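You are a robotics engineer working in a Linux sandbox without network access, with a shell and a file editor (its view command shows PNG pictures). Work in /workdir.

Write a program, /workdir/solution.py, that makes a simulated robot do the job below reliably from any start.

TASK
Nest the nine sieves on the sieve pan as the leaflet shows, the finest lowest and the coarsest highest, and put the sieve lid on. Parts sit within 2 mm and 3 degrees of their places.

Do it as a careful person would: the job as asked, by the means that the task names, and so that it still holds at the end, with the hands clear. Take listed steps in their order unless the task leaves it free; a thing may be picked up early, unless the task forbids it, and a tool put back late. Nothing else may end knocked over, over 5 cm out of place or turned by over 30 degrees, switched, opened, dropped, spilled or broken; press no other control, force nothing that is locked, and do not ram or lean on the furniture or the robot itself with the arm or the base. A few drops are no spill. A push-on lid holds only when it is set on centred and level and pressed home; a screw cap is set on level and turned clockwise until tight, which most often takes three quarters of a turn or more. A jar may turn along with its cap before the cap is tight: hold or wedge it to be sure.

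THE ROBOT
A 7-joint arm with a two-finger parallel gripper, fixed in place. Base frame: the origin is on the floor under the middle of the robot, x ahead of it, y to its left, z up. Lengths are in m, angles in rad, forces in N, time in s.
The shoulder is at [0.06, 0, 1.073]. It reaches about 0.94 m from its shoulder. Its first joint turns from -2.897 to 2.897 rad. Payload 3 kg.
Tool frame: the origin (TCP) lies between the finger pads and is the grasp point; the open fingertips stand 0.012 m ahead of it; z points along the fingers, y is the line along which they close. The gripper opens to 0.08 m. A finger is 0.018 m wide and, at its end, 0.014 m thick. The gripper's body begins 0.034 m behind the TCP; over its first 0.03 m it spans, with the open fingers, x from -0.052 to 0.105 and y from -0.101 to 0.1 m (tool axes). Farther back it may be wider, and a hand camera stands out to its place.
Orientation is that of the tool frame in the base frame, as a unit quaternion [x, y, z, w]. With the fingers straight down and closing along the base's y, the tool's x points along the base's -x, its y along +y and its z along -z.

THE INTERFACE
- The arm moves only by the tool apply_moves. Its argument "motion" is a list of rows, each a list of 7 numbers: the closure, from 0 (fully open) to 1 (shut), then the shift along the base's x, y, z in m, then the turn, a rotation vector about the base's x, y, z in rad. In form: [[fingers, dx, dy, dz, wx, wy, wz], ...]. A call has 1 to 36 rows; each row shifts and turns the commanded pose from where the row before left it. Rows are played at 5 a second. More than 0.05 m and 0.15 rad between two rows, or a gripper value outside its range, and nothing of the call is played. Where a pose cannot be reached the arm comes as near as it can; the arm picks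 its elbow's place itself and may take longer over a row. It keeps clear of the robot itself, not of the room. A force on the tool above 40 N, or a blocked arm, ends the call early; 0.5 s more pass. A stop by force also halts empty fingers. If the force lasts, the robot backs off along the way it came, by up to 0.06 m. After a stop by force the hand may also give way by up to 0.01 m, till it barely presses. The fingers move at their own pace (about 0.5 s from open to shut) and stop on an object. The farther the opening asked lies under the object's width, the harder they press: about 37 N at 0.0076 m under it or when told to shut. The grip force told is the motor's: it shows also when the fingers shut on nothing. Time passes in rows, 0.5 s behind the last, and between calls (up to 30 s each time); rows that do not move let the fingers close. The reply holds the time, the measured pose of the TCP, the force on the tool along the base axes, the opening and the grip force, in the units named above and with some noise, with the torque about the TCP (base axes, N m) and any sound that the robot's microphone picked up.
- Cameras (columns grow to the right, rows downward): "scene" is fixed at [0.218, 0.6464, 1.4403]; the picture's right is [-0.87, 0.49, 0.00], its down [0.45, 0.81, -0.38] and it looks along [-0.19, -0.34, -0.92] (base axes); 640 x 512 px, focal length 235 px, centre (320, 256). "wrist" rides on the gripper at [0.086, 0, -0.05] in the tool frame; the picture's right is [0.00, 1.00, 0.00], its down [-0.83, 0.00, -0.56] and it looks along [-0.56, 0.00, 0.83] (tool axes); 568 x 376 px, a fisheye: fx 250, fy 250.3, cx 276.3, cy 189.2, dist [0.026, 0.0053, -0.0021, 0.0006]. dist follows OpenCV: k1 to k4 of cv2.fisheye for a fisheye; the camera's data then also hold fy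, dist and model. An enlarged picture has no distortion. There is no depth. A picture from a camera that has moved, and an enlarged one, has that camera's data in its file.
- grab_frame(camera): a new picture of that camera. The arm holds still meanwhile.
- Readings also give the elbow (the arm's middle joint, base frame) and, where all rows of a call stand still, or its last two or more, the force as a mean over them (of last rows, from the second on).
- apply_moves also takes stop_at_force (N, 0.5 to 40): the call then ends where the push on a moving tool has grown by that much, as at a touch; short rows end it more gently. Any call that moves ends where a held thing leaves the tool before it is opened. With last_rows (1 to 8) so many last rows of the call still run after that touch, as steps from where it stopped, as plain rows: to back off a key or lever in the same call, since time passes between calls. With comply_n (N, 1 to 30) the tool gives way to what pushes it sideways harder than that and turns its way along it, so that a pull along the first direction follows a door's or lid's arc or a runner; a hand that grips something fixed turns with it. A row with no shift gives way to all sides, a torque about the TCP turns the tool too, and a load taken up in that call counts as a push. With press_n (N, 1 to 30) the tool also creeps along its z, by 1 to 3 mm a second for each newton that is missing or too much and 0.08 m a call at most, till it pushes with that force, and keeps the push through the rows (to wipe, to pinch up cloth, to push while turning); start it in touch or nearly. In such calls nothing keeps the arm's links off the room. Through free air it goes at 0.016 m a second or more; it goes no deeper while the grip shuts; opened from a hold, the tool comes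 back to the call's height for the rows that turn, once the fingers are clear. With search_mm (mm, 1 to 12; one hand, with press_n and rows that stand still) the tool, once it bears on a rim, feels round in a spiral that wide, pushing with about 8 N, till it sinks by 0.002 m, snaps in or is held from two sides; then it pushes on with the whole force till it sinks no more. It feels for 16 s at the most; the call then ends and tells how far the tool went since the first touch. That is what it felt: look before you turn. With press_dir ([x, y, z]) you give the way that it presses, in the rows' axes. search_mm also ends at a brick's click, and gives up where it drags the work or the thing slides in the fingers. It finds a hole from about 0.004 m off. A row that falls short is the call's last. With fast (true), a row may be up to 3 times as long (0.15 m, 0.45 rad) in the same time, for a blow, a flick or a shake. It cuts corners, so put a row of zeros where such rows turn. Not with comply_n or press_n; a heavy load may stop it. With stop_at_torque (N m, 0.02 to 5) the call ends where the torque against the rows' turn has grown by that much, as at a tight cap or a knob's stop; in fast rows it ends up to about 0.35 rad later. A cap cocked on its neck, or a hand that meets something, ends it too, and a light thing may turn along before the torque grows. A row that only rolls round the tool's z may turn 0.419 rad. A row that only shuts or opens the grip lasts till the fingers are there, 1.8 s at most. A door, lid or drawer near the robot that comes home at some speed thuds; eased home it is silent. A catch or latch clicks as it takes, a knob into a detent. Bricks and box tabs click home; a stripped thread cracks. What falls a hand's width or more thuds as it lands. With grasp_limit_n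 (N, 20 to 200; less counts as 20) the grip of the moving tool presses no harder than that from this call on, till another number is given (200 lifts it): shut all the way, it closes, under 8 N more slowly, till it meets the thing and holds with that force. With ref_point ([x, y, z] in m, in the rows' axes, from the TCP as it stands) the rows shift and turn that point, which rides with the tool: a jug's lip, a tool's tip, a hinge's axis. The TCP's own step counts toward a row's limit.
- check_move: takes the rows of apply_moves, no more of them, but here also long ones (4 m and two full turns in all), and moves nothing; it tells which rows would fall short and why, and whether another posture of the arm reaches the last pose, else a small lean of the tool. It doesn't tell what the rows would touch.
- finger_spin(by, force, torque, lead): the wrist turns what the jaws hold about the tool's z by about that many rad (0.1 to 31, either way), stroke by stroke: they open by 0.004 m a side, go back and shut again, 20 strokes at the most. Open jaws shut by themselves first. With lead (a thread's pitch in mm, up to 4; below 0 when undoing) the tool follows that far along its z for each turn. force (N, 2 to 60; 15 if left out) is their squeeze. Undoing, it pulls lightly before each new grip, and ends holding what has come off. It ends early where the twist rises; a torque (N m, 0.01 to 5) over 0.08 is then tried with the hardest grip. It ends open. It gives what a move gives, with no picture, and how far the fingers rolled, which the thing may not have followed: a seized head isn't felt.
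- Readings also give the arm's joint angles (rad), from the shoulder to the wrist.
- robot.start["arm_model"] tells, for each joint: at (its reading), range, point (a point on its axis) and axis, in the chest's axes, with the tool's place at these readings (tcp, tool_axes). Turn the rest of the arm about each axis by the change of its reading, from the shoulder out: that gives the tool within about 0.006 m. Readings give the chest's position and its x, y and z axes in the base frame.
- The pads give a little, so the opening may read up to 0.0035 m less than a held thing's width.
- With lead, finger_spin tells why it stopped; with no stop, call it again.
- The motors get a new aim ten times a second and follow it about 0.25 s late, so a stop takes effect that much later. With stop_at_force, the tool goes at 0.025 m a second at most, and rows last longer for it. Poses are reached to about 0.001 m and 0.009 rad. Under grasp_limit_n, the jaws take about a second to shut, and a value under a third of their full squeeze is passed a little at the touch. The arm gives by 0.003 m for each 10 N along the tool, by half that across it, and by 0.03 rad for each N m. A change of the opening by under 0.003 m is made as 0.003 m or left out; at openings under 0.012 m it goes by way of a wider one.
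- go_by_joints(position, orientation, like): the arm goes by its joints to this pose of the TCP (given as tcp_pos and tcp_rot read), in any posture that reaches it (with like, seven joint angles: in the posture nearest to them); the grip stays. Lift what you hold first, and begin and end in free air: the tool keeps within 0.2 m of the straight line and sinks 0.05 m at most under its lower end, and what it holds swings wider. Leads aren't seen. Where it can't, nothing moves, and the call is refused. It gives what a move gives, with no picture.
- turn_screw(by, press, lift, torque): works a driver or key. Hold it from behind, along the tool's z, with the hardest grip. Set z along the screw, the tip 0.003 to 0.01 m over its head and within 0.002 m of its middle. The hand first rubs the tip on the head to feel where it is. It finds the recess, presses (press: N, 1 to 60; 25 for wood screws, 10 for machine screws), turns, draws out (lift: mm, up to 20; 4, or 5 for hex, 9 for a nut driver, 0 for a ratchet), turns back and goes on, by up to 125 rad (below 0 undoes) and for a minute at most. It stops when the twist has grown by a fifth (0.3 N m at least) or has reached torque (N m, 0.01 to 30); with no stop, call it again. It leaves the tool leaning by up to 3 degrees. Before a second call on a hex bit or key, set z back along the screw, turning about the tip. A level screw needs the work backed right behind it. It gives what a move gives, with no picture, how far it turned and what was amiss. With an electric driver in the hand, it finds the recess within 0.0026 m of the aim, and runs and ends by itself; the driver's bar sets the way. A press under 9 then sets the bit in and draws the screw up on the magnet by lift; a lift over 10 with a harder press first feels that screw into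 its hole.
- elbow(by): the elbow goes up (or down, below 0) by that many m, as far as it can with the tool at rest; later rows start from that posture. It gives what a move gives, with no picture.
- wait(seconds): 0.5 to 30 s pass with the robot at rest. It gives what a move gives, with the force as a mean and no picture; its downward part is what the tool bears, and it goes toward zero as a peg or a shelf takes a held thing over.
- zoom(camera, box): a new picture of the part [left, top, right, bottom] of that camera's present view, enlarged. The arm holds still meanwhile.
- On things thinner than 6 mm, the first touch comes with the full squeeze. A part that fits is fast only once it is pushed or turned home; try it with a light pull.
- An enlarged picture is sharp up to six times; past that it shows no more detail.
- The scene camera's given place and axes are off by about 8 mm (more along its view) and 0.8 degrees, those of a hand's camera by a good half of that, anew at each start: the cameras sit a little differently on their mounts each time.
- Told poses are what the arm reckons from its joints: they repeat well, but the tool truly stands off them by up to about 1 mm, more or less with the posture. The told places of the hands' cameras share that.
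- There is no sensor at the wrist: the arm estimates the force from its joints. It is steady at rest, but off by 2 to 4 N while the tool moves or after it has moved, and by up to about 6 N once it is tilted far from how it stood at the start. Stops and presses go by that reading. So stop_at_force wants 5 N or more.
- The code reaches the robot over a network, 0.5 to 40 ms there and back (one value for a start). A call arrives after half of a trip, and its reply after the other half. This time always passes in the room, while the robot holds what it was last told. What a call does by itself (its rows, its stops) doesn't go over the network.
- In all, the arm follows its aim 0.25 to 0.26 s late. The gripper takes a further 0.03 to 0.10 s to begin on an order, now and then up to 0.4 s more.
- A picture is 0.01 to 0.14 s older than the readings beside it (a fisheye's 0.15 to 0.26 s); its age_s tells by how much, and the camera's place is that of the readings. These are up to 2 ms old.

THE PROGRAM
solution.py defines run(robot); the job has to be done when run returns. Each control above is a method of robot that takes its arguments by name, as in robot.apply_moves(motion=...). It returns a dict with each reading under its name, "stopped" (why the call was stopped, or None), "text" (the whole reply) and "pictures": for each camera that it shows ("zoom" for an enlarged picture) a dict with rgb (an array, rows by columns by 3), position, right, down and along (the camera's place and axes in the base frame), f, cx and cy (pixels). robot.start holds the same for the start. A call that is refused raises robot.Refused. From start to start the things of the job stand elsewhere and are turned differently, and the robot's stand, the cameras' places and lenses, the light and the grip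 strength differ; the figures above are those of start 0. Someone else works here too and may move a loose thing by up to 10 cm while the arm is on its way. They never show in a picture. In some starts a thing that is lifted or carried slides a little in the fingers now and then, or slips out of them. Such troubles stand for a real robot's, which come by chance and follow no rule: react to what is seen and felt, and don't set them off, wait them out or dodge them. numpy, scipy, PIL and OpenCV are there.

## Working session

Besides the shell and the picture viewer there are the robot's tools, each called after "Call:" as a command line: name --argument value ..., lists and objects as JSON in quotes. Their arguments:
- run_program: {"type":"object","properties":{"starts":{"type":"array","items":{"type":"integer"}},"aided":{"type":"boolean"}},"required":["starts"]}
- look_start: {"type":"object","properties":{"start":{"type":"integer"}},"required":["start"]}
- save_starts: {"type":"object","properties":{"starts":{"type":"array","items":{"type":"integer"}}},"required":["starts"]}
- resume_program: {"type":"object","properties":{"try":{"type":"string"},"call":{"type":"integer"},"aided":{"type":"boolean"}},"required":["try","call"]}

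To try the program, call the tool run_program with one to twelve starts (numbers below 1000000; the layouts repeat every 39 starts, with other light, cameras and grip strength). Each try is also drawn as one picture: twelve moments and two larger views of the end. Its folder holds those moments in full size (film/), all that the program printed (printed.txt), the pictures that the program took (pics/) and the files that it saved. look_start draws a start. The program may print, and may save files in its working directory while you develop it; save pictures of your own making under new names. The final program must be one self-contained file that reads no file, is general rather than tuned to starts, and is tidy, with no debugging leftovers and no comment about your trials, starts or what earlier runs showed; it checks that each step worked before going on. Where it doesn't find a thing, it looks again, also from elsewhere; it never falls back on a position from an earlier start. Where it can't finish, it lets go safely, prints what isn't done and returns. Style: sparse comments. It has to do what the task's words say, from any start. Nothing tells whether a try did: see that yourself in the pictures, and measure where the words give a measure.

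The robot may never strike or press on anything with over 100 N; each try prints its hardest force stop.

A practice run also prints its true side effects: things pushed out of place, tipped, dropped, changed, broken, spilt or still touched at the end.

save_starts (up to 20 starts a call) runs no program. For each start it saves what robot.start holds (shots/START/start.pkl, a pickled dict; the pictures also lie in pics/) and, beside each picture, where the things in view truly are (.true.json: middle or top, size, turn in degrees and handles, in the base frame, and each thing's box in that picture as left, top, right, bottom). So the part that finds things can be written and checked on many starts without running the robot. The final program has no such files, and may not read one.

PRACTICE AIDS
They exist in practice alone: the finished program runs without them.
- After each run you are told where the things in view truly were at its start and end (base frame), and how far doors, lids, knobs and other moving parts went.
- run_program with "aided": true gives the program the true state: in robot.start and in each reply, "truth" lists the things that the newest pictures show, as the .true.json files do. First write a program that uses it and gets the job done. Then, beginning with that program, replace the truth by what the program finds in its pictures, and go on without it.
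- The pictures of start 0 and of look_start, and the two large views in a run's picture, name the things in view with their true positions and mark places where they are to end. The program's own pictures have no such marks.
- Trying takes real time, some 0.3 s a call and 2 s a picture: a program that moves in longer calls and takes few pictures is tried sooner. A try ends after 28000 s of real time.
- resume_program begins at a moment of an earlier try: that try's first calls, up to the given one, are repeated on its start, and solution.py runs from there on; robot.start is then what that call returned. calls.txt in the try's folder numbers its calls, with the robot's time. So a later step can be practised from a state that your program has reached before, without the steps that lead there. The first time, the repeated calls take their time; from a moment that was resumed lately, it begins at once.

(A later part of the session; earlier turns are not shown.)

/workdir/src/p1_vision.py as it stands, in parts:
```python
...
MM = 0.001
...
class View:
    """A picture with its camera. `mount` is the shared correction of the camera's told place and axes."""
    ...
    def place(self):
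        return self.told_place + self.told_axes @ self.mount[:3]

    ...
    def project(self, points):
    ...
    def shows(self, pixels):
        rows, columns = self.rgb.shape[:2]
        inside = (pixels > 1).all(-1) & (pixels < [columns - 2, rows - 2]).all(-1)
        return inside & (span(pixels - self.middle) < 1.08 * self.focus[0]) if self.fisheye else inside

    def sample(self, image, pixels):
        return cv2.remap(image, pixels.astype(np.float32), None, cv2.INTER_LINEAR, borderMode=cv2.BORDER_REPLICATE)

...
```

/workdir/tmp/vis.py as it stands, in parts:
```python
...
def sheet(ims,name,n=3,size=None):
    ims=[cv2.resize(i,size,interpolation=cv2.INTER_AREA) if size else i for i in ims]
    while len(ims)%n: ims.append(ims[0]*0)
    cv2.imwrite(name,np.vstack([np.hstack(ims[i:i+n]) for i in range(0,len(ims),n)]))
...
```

```bash
cd /workdir; cat tmp/base.py; echo ------; cat tmp/det0.py; echo ------; cat tmp/vis.py; echo -----; cat solution.py | head -120
```

```text
import numpy as np, cv2, pickle
from scipy.spatial.transform import Rotation as Rot
np.set_printoptions(precision=4,suppress=True,linewidth=160)
def down(yaw):
    return Rot.from_rotvec([0,0,yaw]).as_matrix()@np.diag([-1.,1,-1])
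class A:
    def __init__(s,robot):
        s.r=robot; s.last=robot.start; s.g=0.; s.log=[]
    @property
    def p(s): return np.array(s.last['tcp_pos'])
    @property
    def R(s): return Rot.from_quat(s.last['tcp_rot']).as_matrix()
    def show(s,t=''):
        l=s.last
        print(t,'t',l['time_s'],l['tcp_pos'],l['tcp_rot'],'F',l['contact_force'],'T',l['torque'],'w',l['gripper_width'],l['gripper_force'],'q',l['joint angles'],l['stopped'])
    def move(s,p,R=None,g=None,step=0.04,rv=None,**kw):
        if g is not None: s.g=g
        d=np.array(p)-s.p
        w=np.zeros(3) if R is None else Rot.from_matrix(R@s.R.T).as_rotvec()
        if rv is not None: w=np.array(rv)
        n=int(max(1,np.ceil(np.linalg.norm(d)/step),np.ceil(np.linalg.norm(w)/0.14)))
        rows=[[s.g,*map(float,d/n),*map(float,w/n)]]*n
        for i in range(0,n,36):
            s.last=s.r.apply_moves(motion=rows[i:i+36],**kw)
        return s.last
    def grip(s,g,**kw):
        s.g=g; s.last=s.r.apply_moves(motion=[[g,0,0,0,0,0,0]]*3,**kw)
    def pic(s,tag,cam='wrist',box=None):
        r=s.r.grab_frame(camera=cam) if box is None else s.r.zoom(camera=cam,box=box)
        p=list(r['pictures'].values())[0]
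        s.log.append(dict(tag=tag,pic=p,p=s.p,R=s.R,truth=r.get('truth'),keys=list(r.keys())))
        return p
    def save(s): pickle.dump(s.log,open('log.pkl','wb'))
def proj(p,X):
    d=np.array(X)-p['position']; x,y,z=d@p['right'],d@p['down'],d@p['along']
    if 'dist' not in p: return p['cx']+p['f']*x/z,p['cy']+p['f']*y/z
    r=np.hypot(x,y); t=np.arctan2(r,z); k=p['dist']; td=t*(1+k[0]*t**2+k[1]*t**4+k[2]*t**6+k[3]*t**8)
    return p['cx']+p['f']*td*x/r,p['cy']+p['fy']*td*y/r
def wrap(a,lo=-np.pi): return (a-lo)%(2*np.pi)+lo
def az(p): return np.arctan2(p[1],p[0]-0.06)
def tool(yaw,tilt=0): return Rot.from_rotvec([0,0,yaw]).as_matrix()@Rot.from_rotvec([0,-tilt,0]).as_matrix()@down(0)
def go(a,p,yaw,tilt=0,g=None):
    if g is not None: a.g=g
    p=np.array(p); p0=a.p; R0=a.R
    y0=np.arctan2(-R0[0,1],R0[1,1]); t0=np.arcsin(-R0[2,0])
    y0=az(p0)+wrap(y0-az(p0),-2.356); y1=az(p)+wrap(yaw-az(p),-2.356)
    n=int(np.ceil(max(np.linalg.norm(p-p0)/0.04,(abs(y1-y0)+abs(tilt-t0))/0.13,1)))
    rows=[];Rp=R0
    for i in range(1,n+1):
        R=tool(y0+(y1-y0)*i/n,t0+(tilt-t0)*i/n)
        rows.append([a.g,*map(float,(p-p0)/n),*map(float,Rot.from_matrix(R@Rp.T).as_rotvec())]);Rp=R
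    for i in range(0,n,36): a.last=a.r.apply_moves(motion=rows[i:i+36])
def zoomon(a,tag,c,z0,z1,r=0.05):
    w=dict(a.r.start['pictures']['wrist']); R0=Rot.from_quat(a.r.start['tcp_rot']).as_matrix(); M=a.R@R0.T
    w['position']=a.p+M@(w['position']-a.r.start['tcp_pos'])
    for k in ('right','down','along'): w[k]=M@w[k]
    t=np.linspace(0,6.28,24); X=np.vstack([np.c_[c[0]+r*np.cos(t),c[1]+r*np.sin(t),t*0+z] for z in (z0,z1)])
    u,v=proj(w,X)
    return a.pic(tag,box=[int(max(u.min(),0)),int(max(v.min(),0)),int(min(u.max(),568)),int(min(v.max(),376))])
------
import pickle,json,numpy as np,cv2,time
def project(p,X):
    d=X-p['position']; x,y,z=d@p['right'],d@p['down'],d@p['along']
    if 'dist' in p:
        r=np.hypot(x,y)+1e-12; t=np.arctan2(r,z); k=p['dist']; s=t*(1+k[0]*t**2+k[1]*t**4+k[2]*t**6+k[3]*t**8)/r
        return p['cx']+p['f']*x*s,p['cy']+p['fy']*y*s,t<1.05
    z2=np.maximum(z,1e-3)
    return p['cx']+p['f']*x/z2,p['cy']+p['f']*y/z2,z>0.01
RES=0.002
xs=np.arange(-0.4,1.1,RES); ys=np.arange(-0.9,1.1,RES)
def ortho(p,z):
    X=np.stack([*np.meshgrid(xs,ys),np.full((len(ys),len(xs)),z)],-1)
    u,v,ok=project(p,X); h,w=p['rgb'].shape[:2]
    ok&=(u>1)&(u<w-2)&(v>1)&(v<h-2)
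    return cv2.remap(p['rgb'],u.astype('f4'),v.astype('f4'),cv2.INTER_CUBIC),ok
def ringscore(im,ok):
    g=cv2.GaussianBlur(im.astype('f4'),(0,0),0.7)
    gx=cv2.Sobel(g,cv2.CV_32F,1,0)/8; gy=cv2.Sobel(g,cv2.CV_32F,0,1)/8
    a=(gx*gx-gy*gy).mean(2); b=(2*gx*gy).mean(2); m=(gx*gx+gy*gy).mean(2)
    a,b,m=[cv2.GaussianBlur(x,(0,0),0.6) for x in (a,b,m)]
    n=ok/(m+9)
    k=np.arange(-24,25)*RES; kx,ky=np.meshgrid(k,k); r=np.hypot(kx,ky); t=np.arctan2(ky,kx)
    w=np.exp(-0.5*((r-0.039)/0.0013)**2); w/=w.sum()
    return cv2.filter2D((a*n).astype('f4'),-1,(w*np.cos(2*t)).astype('f4'))+cv2.filter2D((b*n).astype('f4'),-1,(w*np.sin(2*t)).astype('f4'))
def peaks(S,th):
    M=cv2.dilate(S,np.ones((45,45),np.uint8))
    j,i=np.nonzero((S==M)&(S>th)); o=np.argsort(-S[j,i])
    return np.c_[xs[i],ys[j],S[j,i]][o]
if __name__=='__main__':
  for s in range(39):
    d=pickle.load(open(f'shots/{s}/start.pkl','rb'))
    T={}
    for cam in ('wrist','scene'):
        for x in json.load(open(f'shots/{s}/pics/000_{cam}.true.json'))['things']:
            if 'sieve' in x['name'] and 'leaf' not in x['name']: T[x['name']]=x['centre'][:2]
    C=np.array(list(T.values()))
    for cam in ('scene','wrist'):
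        t=time.time()
        P=peaks(ringscore(*ortho(d['pictures'][cam],0.772)),0.25)
        if not len(P): print(s,cam,'none'); continue
        D=np.linalg.norm(P[:,None,:2]-C[None],axis=2).min(1)
        print(s,cam,'true',np.round(P[D<0.04,2],2).tolist(),'false',np.round(P[D>=0.04,2],2).tolist()[:4],'err %.3f'%np.median(D[D<0.04]) if (D<0.04).any() else '')
------
def draw(view,part,covers=(),im=None):
    if im is None: im=view.rgb[:,:,::-1].astype('u1').copy()
    o=Outline(view,part,covers); o.find_edges(0.5*MM)
    P,N=o.model(part.top,part.lean)
    for p,q,w in zip(view.project(P),view.project(o.rays@view.axes.T+view.place),o.weights):
        cv2.circle(im,tuple((p*16).astype(int)),24,(0,255,0),-1,16,4)
        if w>0: cv2.circle(im,tuple((q*16).astype(int)),16,(255,0,255),-1,16,4)
    return im
def ringres(view,part,covers=()):
    o=Outline(view,part,covers); o.find_edges(0.6*MM); e=o.errors(part.top,part.lean)*o.tolerance/MM
    out=[]
    for r in OUTLINES[part.kind]:
        m=np.isclose(o.rows[:,1],r[0]*MM)&np.isclose(o.rows[:,2],r[1]*MM)&np.isclose(o.rows[:,3],r[2]*MM)&((o.rows[:,4]>0)==r[4])&(o.weights>0)
        out.append(np.median(e[m]) if m.any() else np.nan)
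    return np.array(out)
def sheet(ims,name,n=3,size=None):
    ims=[cv2.resize(i,size,interpolation=cv2.INTER_AREA) if size else i for i in ims]
    while len(ims)%n: ims.append(ims[0]*0)
    cv2.imwrite(name,np.vstack([np.hstack(ims[i:i+n]) for i in range(0,len(ims),n)]))
import pickle,time
np.set_printoptions(precision=2,suppress=True,linewidth=170)
-----
import numpy as np, cv2, pickle
from scipy.spatial.transform import Rotation as Rot
np.set_printoptions(precision=4,suppress=True,linewidth=160)
def down(yaw):
    return Rot.from_rotvec([0,0,yaw]).as_matrix()@np.diag([-1.,1,-1])
class A:
    def __init__(s,robot):
        s.r=robot; s.last=robot.start; s.g=0.; s.log=[]
    @property
    def p(s): return np.array(s.last['tcp_pos'])
    @property
    def R(s): return Rot.from_quat(s.last['tcp_rot']).as_matrix()
    def show(s,t=''):
        l=s.last
        print(t,'t',l['time_s'],l['tcp_pos'],l['tcp_rot'],'F',l['contact_force'],'T',l['torque'],'w',l['gripper_width'],l['gripper_force'],'q',l['joint angles'],l['stopped'])
    def move(s,p,R=None,g=None,step=0.04,rv=None,**kw):
        if g is not None: s.g=g
        d=np.array(p)-s.p
        w=np.zeros(3) if R is None else Rot.from_matrix(R@s.R.T).as_rotvec()
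        if rv is not None: w=np.array(rv)
        n=int(max(1,np.ceil(np.linalg.norm(d)/step),np.ceil(np.linalg.norm(w)/0.14)))
        rows=[[s.g,*map(float,d/n),*map(float,w/n)]]*n
        for i in range(0,n,36):
            s.last=s.r.apply_moves(motion=rows[i:i+36],**kw)
        return s.last
    def grip(s,g,**kw):
        s.g=g; s.last=s.r.apply_moves(motion=[[g,0,0,0,0,0,0]]*3,**kw)
    def pic(s,tag,cam='wrist',box=None):
        r=s.r.grab_frame(camera=cam) if box is None else s.r.zoom(camera=cam,box=box)
        p=list(r['pictures'].values())[0]
        s.log.append(dict(tag=tag,pic=p,p=s.p,R=s.R,truth=r.get('truth'),keys=list(r.keys())))
        return p
    def save(s): pickle.dump(s.log,open('log.pkl','wb'))
def proj(p,X):
    d=np.array(X)-p['position']; x,y,z=d@p['right'],d@p['down'],d@p['along']
    if 'dist' not in p: return p['cx']+p['f']*x/z,p['cy']+p['f']*y/z
    r=np.hypot(x,y); t=np.arctan2(r,z); k=p['dist']; td=t*(1+k[0]*t**2+k[1]*t**4+k[2]*t**6+k[3]*t**8)
    return p['cx']+p['f']*td*x/r,p['cy']+p['fy']*td*y/r
def wrap(a,lo=-np.pi): return (a-lo)%(2*np.pi)+lo
def az(p): return np.arctan2(p[1],p[0]-0.06)
def tool(yaw,tilt=0): return Rot.from_rotvec([0,0,yaw]).as_matrix()@Rot.from_rotvec([0,-tilt,0]).as_matrix()@down(0)
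def go(a,p,yaw,tilt=0,g=None):
    if g is not None: a.g=g
    p=np.array(p); p0=a.p; R0=a.R
    y0=np.arctan2(-R0[0,1],R0[1,1]); t0=np.arcsin(-R0[2,0])
    y0=az(p0)+wrap(y0-az(p0),-2.356); y1=az(p)+wrap(yaw-az(p),-2.356)
    n=int(np.ceil(max(np.linalg.norm(p-p0)/0.04,(abs(y1-y0)+abs(tilt-t0))/0.13,1)))
    rows=[];Rp=R0
    for i in range(1,n+1):
        R=tool(y0+(y1-y0)*i/n,t0+(tilt-t0)*i/n)
        rows.append([a.g,*map(float,(p-p0)/n),*map(float,Rot.from_matrix(R@Rp.T).as_rotvec())]);Rp=R
    for i in range(0,n,36): a.last=a.r.apply_moves(motion=rows[i:i+36])
def zoomon(a,tag,c,z0,z1,r=0.05):
    w=dict(a.r.start['pictures']['wrist']); R0=Rot.from_quat(a.r.start['tcp_rot']).as_matrix(); M=a.R@R0.T
    w['position']=a.p+M@(w['position']-a.r.start['tcp_pos'])
    for k in ('right','down','along'): w[k]=M@w[k]
    t=np.linspace(0,6.28,24); X=np.vstack([np.c_[c[0]+r*np.cos(t),c[1]+r*np.sin(t),t*0+z] for z in (z0,z1)])
    u,v=proj(w,X)
    return a.pic(tag,box=[int(max(u.min(),0)),int(max(v.min(),0)),int(min(u.max(),568)),int(min(v.max(),376))])
def run(robot):
    a=A(robot); f=open('out.txt','w')
    def show(t):
        l=a.last; print(t,'t',l['time_s'],a.p*1000,l['tcp_rot'],'F',l['contact_force'],'q',l['joint angles'],l['stopped'] or '',file=f)
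    T={t['name']:t for t in robot.start['truth']}
    p=np.array(T['yellow sieve']['centre'])
    go(a,[a.p[0],a.p[1],1.05],0)
    for ang in (-1.5,0,1.5,3.0):
        y=az(p)+ang; e=np.array([np.cos(y),np.sin(y),0]); q=p-0.015*e; q[2]=0.92
        go(a,q,y); show('go')
        for k in range(3): a.pic('lat%d'%k)
        l=a.last['joint angles']
        a.last=robot.go_by_joints(position=list(map(float,q)),orientation=list(map(float,Rot.from_matrix(tool(y)).as_quat())),like=[float(az(q)),0.4,0,2.0,0,0.8,-ang]); show('joints')
        for k in range(2): a.pic('lat%d'%k)
        q[2]=0.84; go(a,q,y); show('down')
        for k in range(3): zoomon(a,'z%d'%k,p,0.74,0.775)
        q[2]=0.92; go(a,q,y)
    show('base')
    for d in [0,0,0.2,0.2,0.2,0.2,0.2,0,-0.2,-0.2,-0.2,-0.2,-0.2,-0.5,-0.5,0.5,0.5,1,-1,0]:
        a.last=robot.apply_moves(motion=[[0,d/1000,0,0,0,0,0]]); show('dx %.1f'%d)
    for d in [-2,-2,-2,-2,-2,2,2]:
        a.last=robot.apply_moves(motion=[[0,0,0,d/1000,0,0,0]]); show('dz %.1f'%d)
    a.last=robot.wait(seconds=2); show('wait')
    a.save()
```

View /workdir/start0/pics/000_wrist.png

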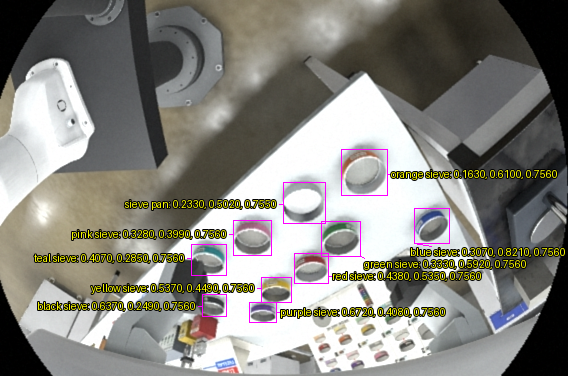

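```bash
cd /workdir; ls runs/005_start3 runs/005_start3/pics runs/005_start3/film; cat runs/005_start3/calls.txt | cut -c1-200 | head -50; python -c "
import json
d=json.load(open('shots/3/pics/000_scene.true.json'))
for t in d['things']: print(t)
print(d.keys())
"
```

```text
runs/005_start3:
calls.txt
film
film.png
log.pkl
pics
printed.txt
solution.py

runs/005_start3/film:
00_0s.png
01_0s.png
02_7s.png
03_7s.png
04_12s.png
05_12s.png
06_19s.png
07_19s.png
08_26s.png
09_26s.png
10_29s.png
11_29s.png

runs/005_start3/pics:
000_scene.json
000_scene.png
000_wrist.json
000_wrist.png
002_wrist.json
002_wrist.png
004_wrist.json
004_wrist.png
005_zoom.json
005_zoom.png
008_wrist.json
008_wrist.png
010_wrist.json
010_wrist.png
011_zoom.json
011_zoom.png
015_wrist.json
015_wrist.png
017_wrist.json
017_wrist.png
019_wrist.json
019_wrist.png
021_wrist.json
021_wrist.png
022_zoom.json
022_zoom.png
023_zoom.json
023_zoom.png
028_wrist.json
028_wrist.png
029_zoom.json
029_zoom.png
030_zoom.json
030_zoom.png
032_wrist.json
032_wrist.png
036_wrist.json
036_wrist.png
038_wrist.json
038_wrist.png
039_zoom.json
039_zoom.png
1 2.2 s apply_moves
2 2.3 s grab_frame
3 3.6 s apply_moves
4 3.7 s grab_frame
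5 3.7 s zoom
6 6.7 s apply_moves
7 6.7 s grab_frame
8 8.0 s apply_moves
9 8.1 s grab_frame
10 8.1 s zoom
11 11.1 s apply_moves
12 12.0 s apply_moves
13 12.0 s grab_frame
14 13.4 s apply_moves
15 13.4 s grab_frame
16 14.8 s apply_moves
17 14.8 s grab_frame
18 16.7 s apply_moves
19 16.8 s grab_frame
20 16.8 s zoom
21 16.9 s zoom
22 19.4 s wait
23 21.2 s apply_moves
24 21.9 s apply_moves
25 21.9 s grab_frame
26 22.0 s zoom
27 22.0 s zoom
28 24.2 s apply_moves
29 24.2 s grab_frame
30 25.6 s apply_moves
31 26.5 s apply_moves
32 26.6 s grab_frame
33 29.3 s apply_moves
34 29.3 s grab_frame
35 29.4 s zoom
{'name': 'sieve pan', 'centre': [0.146, 0.593, 0.755], 'size': [0.081, 0.08, 0.03], 'yaw': -32.0, 'tilt': 0, 'foot_top_z': [0.74, 0.77], 'box': [345, 297, 379, 331]}
{'name': 'black sieve', 'centre': [0.598, 0.266, 0.756], 'size': [0.081, 0.08, 0.033], 'yaw': 111.0, 'tilt': 0, 'foot_top_z': [0.74, 0.773], 'box': [209, 154, 240, 183]}
{'name': 'pink sieve', 'centre': [0.211, 0.424, 0.756], 'size': [0.081, 0.08, 0.033], 'yaw': 18.0, 'tilt': 0, 'foot_top_z': [0.74, 0.773], 'box': [332, 229, 364, 261]}
{'name': 'purple sieve', 'centre': [0.451, 0.561, 0.756], 'size': [0.081, 0.08, 0.033], 'yaw': 37.0, 'tilt': 0, 'foot_top_z': [0.74, 0.773], 'box': [229, 261, 263, 294]}
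{'name': 'blue sieve', 'centre': [0.234, 0.755, 0.756], 'size': [0.081, 0.08, 0.033], 'yaw': -12.0, 'tilt': 0, 'foot_top_z': [0.74, 0.773], 'box': [295, 357, 331, 396]}
{'name': 'teal sieve', 'centre': [0.356, 0.261, 0.756], 'size': [0.081, 0.08, 0.033], 'yaw': -35.0, 'tilt': 0, 'foot_top_z': [0.74, 0.773], 'box': [292, 166, 321, 196]}
{'name': 'green sieve', 'centre': [0.353, 0.63, 0.756], 'size': [0.081, 0.08, 0.033], 'yaw': 50.0, 'tilt': 0, 'foot_top_z': [0.74, 0.773], 'box': [259, 295, 293, 329]}
{'name': 'yellow sieve', 'centre': [0.628, 0.427, 0.756], 'size': [0.081, 0.08, 0.033], 'yaw': 145.0, 'tilt': 0, 'foot_top_z': [0.74, 0.773], 'box': [180, 202, 214, 233]}
{'name': 'orange sieve', 'centre': [0.073, 0.477, 0.756], 'size': [0.081, 0.08, 0.033], 'yaw': 148.0, 'tilt': 0, 'foot_top_z': [0.74, 0.773], 'box': [380, 258, 415, 291]}
{'name': 'red sieve', 'centre': [0.329, 0.506, 0.756], 'size': [0.081, 0.08, 0.033], 'yaw': 40.0, 'tilt': 0, 'foot_top_z': [0.74, 0.773], 'box': [281, 250, 313, 282]}
{'name': 'sieve lid', 'centre': [0.488, 0.401, 0.754], 'size': [0.081, 0.08, 0.029], 'yaw': -56.0, 'tilt': 0, 'foot_top_z': [0.74, 0.769], 'box': [235, 206, 264, 234]}
dict_keys(['time_s', 'things'])
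```

```bash
cd /workdir; python -c "
import cv2,numpy as np
p='runs/005_start3/pics/'
a=[cv2.imread(p+n) for n in ('021_wrist.png','028_wrist.png','036_wrist.png','038_wrist.png')]
b=[cv2.imread(p+n) for n in ('022_zoom.png','029_zoom.png','030_zoom.png','039_zoom.png')]
cv2.imwrite('tmp/a.jpg',np.vstack([np.hstack(a[:2]),np.hstack(b[:2]),np.hstack(b[2:])]))
"; cat runs/005_start3/solution.py | tail -50
```

```text
        n=int(max(1,np.ceil(np.linalg.norm(d)/step),np.ceil(np.linalg.norm(w)/0.14)))
        rows=[[s.g,*map(float,d/n),*map(float,w/n)]]*n
        for i in range(0,n,36):
            s.last=s.r.apply_moves(motion=rows[i:i+36],**kw)
        return s.last
    def grip(s,g,**kw):
        s.g=g; s.last=s.r.apply_moves(motion=[[g,0,0,0,0,0,0]]*3,**kw)
    def pic(s,tag,cam='wrist',box=None):
        r=s.r.grab_frame(camera=cam) if box is None else s.r.zoom(camera=cam,box=box)
        p=list(r['pictures'].values())[0]
        s.log.append(dict(tag=tag,pic=p,p=s.p,R=s.R,truth=r.get('truth'),keys=list(r.keys())))
        return p
    def save(s): pickle.dump(s.log,open('log.pkl','wb'))
def run(robot):
    a=A(robot)
    T={t['name']:t for t in robot.start['truth']}
    c=np.array(T['red sieve']['centre']); pan=np.array(T['sieve pan']['centre'])
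    a.show('start')
    for yaw in (0.8,0.8+1.57):
        R=down(yaw)
        a.move([c[0],c[1],0.95],R); a.show('over')
        a.pic('over')
        a.move([c[0],c[1],0.83],R); a.show('over')
        a.pic('near'); a.pic('nearz',box=[176,110,376,310])
    R=down(0.8)
    a.move([c[0],c[1],0.83],R)
    g=c+R[:,1]*0.039
    a.move([g[0],g[1],0.80],R,g=0.6); a.show('pre')
    a.pic('pre')
    a.move([g[0],g[1],0.767],R,step=0.01); a.show('down')
    a.pic('down')
    a.grip(1.0); a.show('grip'); print(a.last['text'])
    a.pic('grip')
    a.move([g[0],g[1],0.83],R,step=0.01); a.show('lift')
    a.pic('held'); a.pic('heldz',box=[40,80,360,376]);a.pic('heldz',box=[220,80,540,376])
    r=robot.wait(seconds=2); print(r['text'])
    g=pan+R[:,1]*0.039
    a.move([g[0],g[1],0.83],R); a.show('abovepan')
    a.move([g[0],g[1],0.803],R); a.show('abovepan')
    a.pic('hover');a.pic('hoverz',box=[40,80,360,376]);a.pic('hoverz',box=[220,80,540,376])
    a.move([g[0],g[1],0.785],R,step=0.002,stop_at_force=6); a.show('touch'); print(a.last['text'])
    p=a.pic('touch'); print([t for t in a.log[-1]['truth'] if t['name'] in('red sieve','sieve pan')])
    a.grip(0.6); a.show('open')
    a.move(a.p+[0,0,0.05],R); a.show('up')
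    a.pic('after'); print([t for t in a.log[-1]['truth'] if t['name'] in('red sieve','sieve pan')])
    print(a.log[-1]['keys'])
    c=np.array(T['sieve lid']['centre'])
    a.move([c[0],c[1],0.86],R); a.show('lid')
    a.pic('lid');a.pic('lidz',box=[176,110,376,310])
    a.save()
```

View /workdir/tmp/a.jpg

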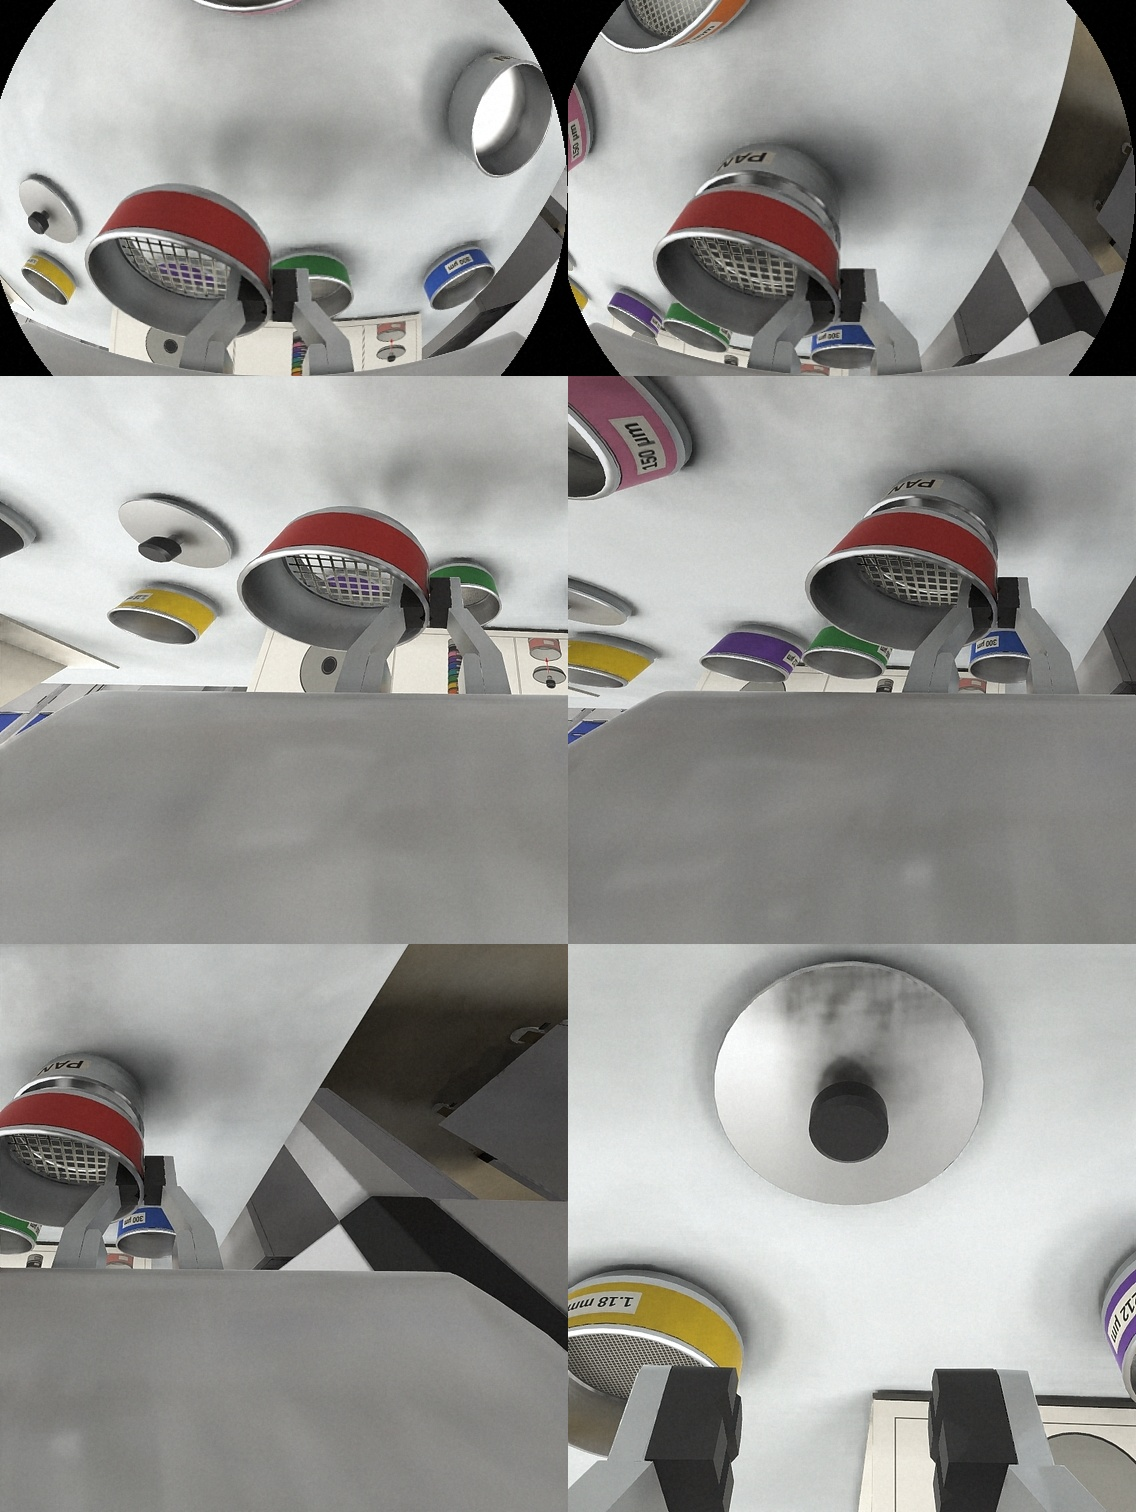

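```bash
cd /workdir; python -c "
import pickle,numpy as np
for s in (0,17):
    d=pickle.load(open(f'shots/{s}/start.pkl','rb'))
    print([k for k in d]); m=d['arm_model']; print(m if s==0 else [j['point'] for j in m['joints']] if 'joints' in m else '')
    print(d['chest position'],d['chest axes'],d['tcp_pos'],d['joint angles'])
"; cat runs/008_start10/out.txt | cut -c1-220 | head -12
```

```text
['stopped', 'text', 'time_s', 'tcp_pos', 'tcp_rot', 'contact_force', 'torque', 'gripper_width', 'gripper_force', 'joint angles', 'elbow', 'chest position', 'chest axes', 'pictures', 'arm_model']
{'at': [0.8238, -0.38327, 0.76271, 2.31605, 0.29025, 1.12644, 1.4193], 'range': [[-2.86234, 2.86234], [-1.72788, 1.72788], [-2.86234, 2.86234], [0.10472, 3.03687], [-2.86234, 2.86234], [-0.57596, 3.12414], [-3.64774, 2.07694]], 'point': [[0.06, 0.0, 0.0], [0.06, 0.0, 0.0], [-0.0203, -0.0867, 0.2931], [-0.0245, -0.0074, 0.3154], [0.0089, 0.3725, 0.2215], [0.0089, 0.3725, 0.2215], [0.022, 0.4595, 0.1145]], 'axis': [[0.0, 0.0, 1.0], [-0.7338, 0.6794, 0.0], [-0.2541, -0.2744, 0.9274], [-0.9658, 0.0211, -0.2583], [0.1346, 0.8926, -0.4302], [-0.9888, 0.1491, 0.0], [-0.0001, -0.0005, -1.0]], 'slides': [False, False, False, False, False, False, False], 'tcp': [0.022, 0.4594, 0.0145], 'tool_axes': [[-1.0, -0.0018, 0.0001], [-0.0018, 1.0, -0.0005], [-0.0001, -0.0005, -1.0]]}
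[-0.0, 0.0, 1.0729] [[1.0, 0.0, 0.0], [0.0, 1.0, 0.0], [0.0, 0.0, 1.0]] [0.0218, 0.4595, 1.0876] [0.824, -0.384, 0.763, 2.316, 0.29, 1.126, 1.419]
['stopped', 'text', 'time_s', 'tcp_pos', 'tcp_rot', 'contact_force', 'torque', 'gripper_width', 'gripper_force', 'joint angles', 'elbow', 'chest position', 'chest axes', 'pictures', 'arm_model']

[0.0001, 0.0001, 1.073] [[1.0, 0.0, 0.0], [0.0, 1.0, 0.0], [0.0, 0.0, 1.0]] [0.4384, 0.2074, 1.0747] [0.466, -0.353, 0.033, 2.435, 0.012, 1.059, 0.49]
go t 2.4 [474.8 455.6 919.6] [0.34, 0.94, -0.002, -0.003] F [-0.7, 0.3, -0.2] q [0.838, 0.387, -0.005, 1.951, 0.007, 0.808, 1.522] 
joints t 3.2 [474.7 455.7 919.8] [0.339, 0.941, -0.001, -0.002] F [-0.7, 0.6, -1.2] q [0.836, 0.386, -0.005, 1.953, 0.007, 0.806, 1.518] 
down t 4.2 [474.7 456.  840.6] [0.339, 0.941, -0.001, 0.001] F [-0.7, 0.6, 0.1] q [0.84, 0.531, -0.005, 1.963, -0.002, 0.646, 1.527] 
go t 8.3 [476.6 435.9 919.8] [-0.393, 0.919, -0.002, -0.001] F [0.5, 0.6, -0.2] q [0.597, 0.36, 0.222, 2.005, -0.112, 0.791, 0.075] 
joints t 9.4 [475.8 435.2 920. ] [-0.392, 0.92, -0.002, -0.001] F [0.5, 0.3, -0.9] q [0.785, 0.349, 0.024, 2.011, -0.014, 0.785, 0.014] 
down t 10.5 [475.9 435.2 839.8] [-0.395, 0.918, 0.002, -0.001] F [-1.1, 0.0, 1.3] q [0.777, 0.497, 0.031, 2.023, -0.021, 0.62, 0.007] 
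go t 14.7 [495.2 434.9 920.1] [0.915, -0.403, 0.001, -0.001] F [-0.1, 0.6, -0.7] q [0.565, 0.391, 0.234, 1.962, -0.126, 0.798, -1.442] 
joints t 15.8 [495.7 434.8 920.2] [0.915, -0.404, 0.002, -0.001] F [0.6, 0.2, -0.4] q [0.726, 0.382, 0.061, 1.962, -0.035, 0.794, -1.499] 
down t 16.9 [496.6 435.  839.6] [0.914, -0.405, -0.002, 0.003] F [-0.9, 0.5, 0.0] q [0.749, 0.534, 0.037, 1.958, -0.028, 0.656, -1.506] 
go t 21.1 [497.8 455.6 919.8] [0.944, 0.33, 0.001, 0.0] F [-0.4, 0.3, 0.6] q [0.539, 0.442, 0.288, 1.888, -0.164, 0.833, -2.902] 
joints t 22.2 [497.9 454.7 920.2] [0.945, 0.327, 0.001, 0.0] F [0.0, 0.5, 0.0] q [0.709, 0.426, 0.103, 1.894, -0.058, 0.824, -2.967] 
down t 23.3 [497.4 456.1 840.4] [0.945, 0.327, 0.001, 0.0] F [0.8, -0.1, 1.1] q [0.73, 0.569, 0.079, 1.899, -0.068, 0.675, -2.958] 
```

```bash
cd /workdir; df -h . | tail -1; cat > tmp/st0.py <<'EOF'
import sys; sys.path.insert(0,'/workdir')
exec(open('/workdir/src/p1_vision.py').read()); exec(open('/workdir/tmp/vis.py').read())
CELL=2*MM
def from_above(view,corner,count,height):
    ticks=np.arange(count)*CELL
    points=np.stack(np.meshgrid(corner[0]+ticks,corner[1]+ticks,[height]),-1)[:,:,0]
    pixels=view.project(points)
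    return view.sample(view.rgb,pixels),view.shows(pixels),points
def tall_points(views,middle,bench):
    corner=middle[:2]-0.8; n=800
    maps=[from_above(v,corner,n,bench) for v in views]
    def prep(m):
        g=cv2.GaussianBlur(m[0],(0,0),0.7)
        return g-cv2.GaussianBlur(g,(0,0),4)
    ims=[prep(m) for m in maps]
    H=views[0].place[2]-bench
    ratios=np.arange(-0.7,2.0,0.025)
    costs=[]
    for r in ratios:
        c=0
        for v,im in zip(views[1:],ims[1:]):
            s=-(v.place-views[0].place)[:2]*r/CELL
            w=cv2.warpAffine(im,np.float32([[1,0,s[0]],[0,1,s[1]]]),(n,n),flags=cv2.INTER_LINEAR|cv2.WARP_INVERSE_MAP)
            c=c+cv2.transform(cv2.absdiff(w,ims[0]),np.ones((1,3)))
        costs.append(cv2.blur(c,(7,7)).astype(np.float16))
    costs=np.array(costs)
    best=costs.argmin(0); low=costs.min(0).astype('f4')
    rival=np.full(low.shape,1e4,'f4')
    for k,c in enumerate(costs):
        rival=np.where(abs(best-k)>4,np.minimum(rival,c),rival)
    sure=(rival>1.35*low+6)&maps[0][1]
    r=ratios[best]; h=H*r/(1+r)
    P=maps[0][2]; X=P+(views[0].place-P)*(h/H)[...,None]
    sure&=h>0.05
    lab,nn=ndimage.label(sure); sure&=np.bincount(lab.ravel())[lab]>=25
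    return X[sure],maps[0][0],np.where(sure,h,0)
ims=[]
for s in (3,10,15,17,20,21,27,34):
    L=pickle.load(open(f'/workdir/runs/007_start{s}/log.pkl','rb'))
    V=[View(l['pic']) for l in L if l['tag']=='stereo']
    T=L[-1].get('T') or L[-1].get('truth')
    if isinstance(T,list): T={t['name']:t for t in T}
    C=np.array([t['centre'] for n,t in T.items() if 'sieve' in n and 'leaf' not in n]); mid=C.mean(0)
    t0=time.time(); X,im,h=tall_points(V,mid,0.74); print(s,len(X),time.time()-t0,[v.place-V[0].place for v in V[1:]])
    out=(im[:,:,::-1]*0.7).astype('u1').copy()
    o=np.argsort(X[:,2]); X=X[o]
    ij=((X[:,:2]-(mid[:2]-0.8))/CELL).astype(int); col=cv2.applyColorMap(np.clip((X[:,2]-0.74)/0.35*255,0,255).astype('u1')[:,None],cv2.COLORMAP_JET)[:,0]
    out[ij[:,1],ij[:,0]]=col
    for c in C: cv2.circle(out,tuple(((c[:2]-(mid[:2]-0.8))/CELL).astype(int)),20,(255,255,255),1)
    ims.append(out[150:650,150:650][::-1].copy())
sheet(ims,'/workdir/tmp/a.jpg',4)
EOF
python tmp/st0.py
```

```text
/dev/vda        252G  2.0G   80G   3% /
3 26697 2.071593761444092 [array([-0.04,  0.02,  0.  ]), array([0.03, 0.04, 0.  ])]
10 34419 1.7727899551391602 [array([-0.04,  0.03, -0.  ]), array([ 0.03,  0.04, -0.  ])]
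15 7265 1.6977293491363525 [array([-0.04,  0.03,  0.  ]), array([0.03, 0.04, 0.  ])]
17 17917 1.740952491760254 [array([-0.04,  0.03,  0.  ]), array([ 0.03,  0.04, -0.  ])]
20 50970 1.9383223056793213 [array([-0.01,  0.05, -0.  ]), array([ 0.05,  0.01, -0.  ])]
21 37454 1.680866003036499 [array([-0.04,  0.03, -0.  ]), array([ 0.03,  0.04, -0.  ])]
27 7337 1.5886821746826172 [array([-0.04,  0.03,  0.  ]), array([0.03, 0.04, 0.  ])]
34 52326 1.7196159362792969 [array([-0.  ,  0.05, -0.  ]), array([ 0.05,  0.  , -0.  ])]
```

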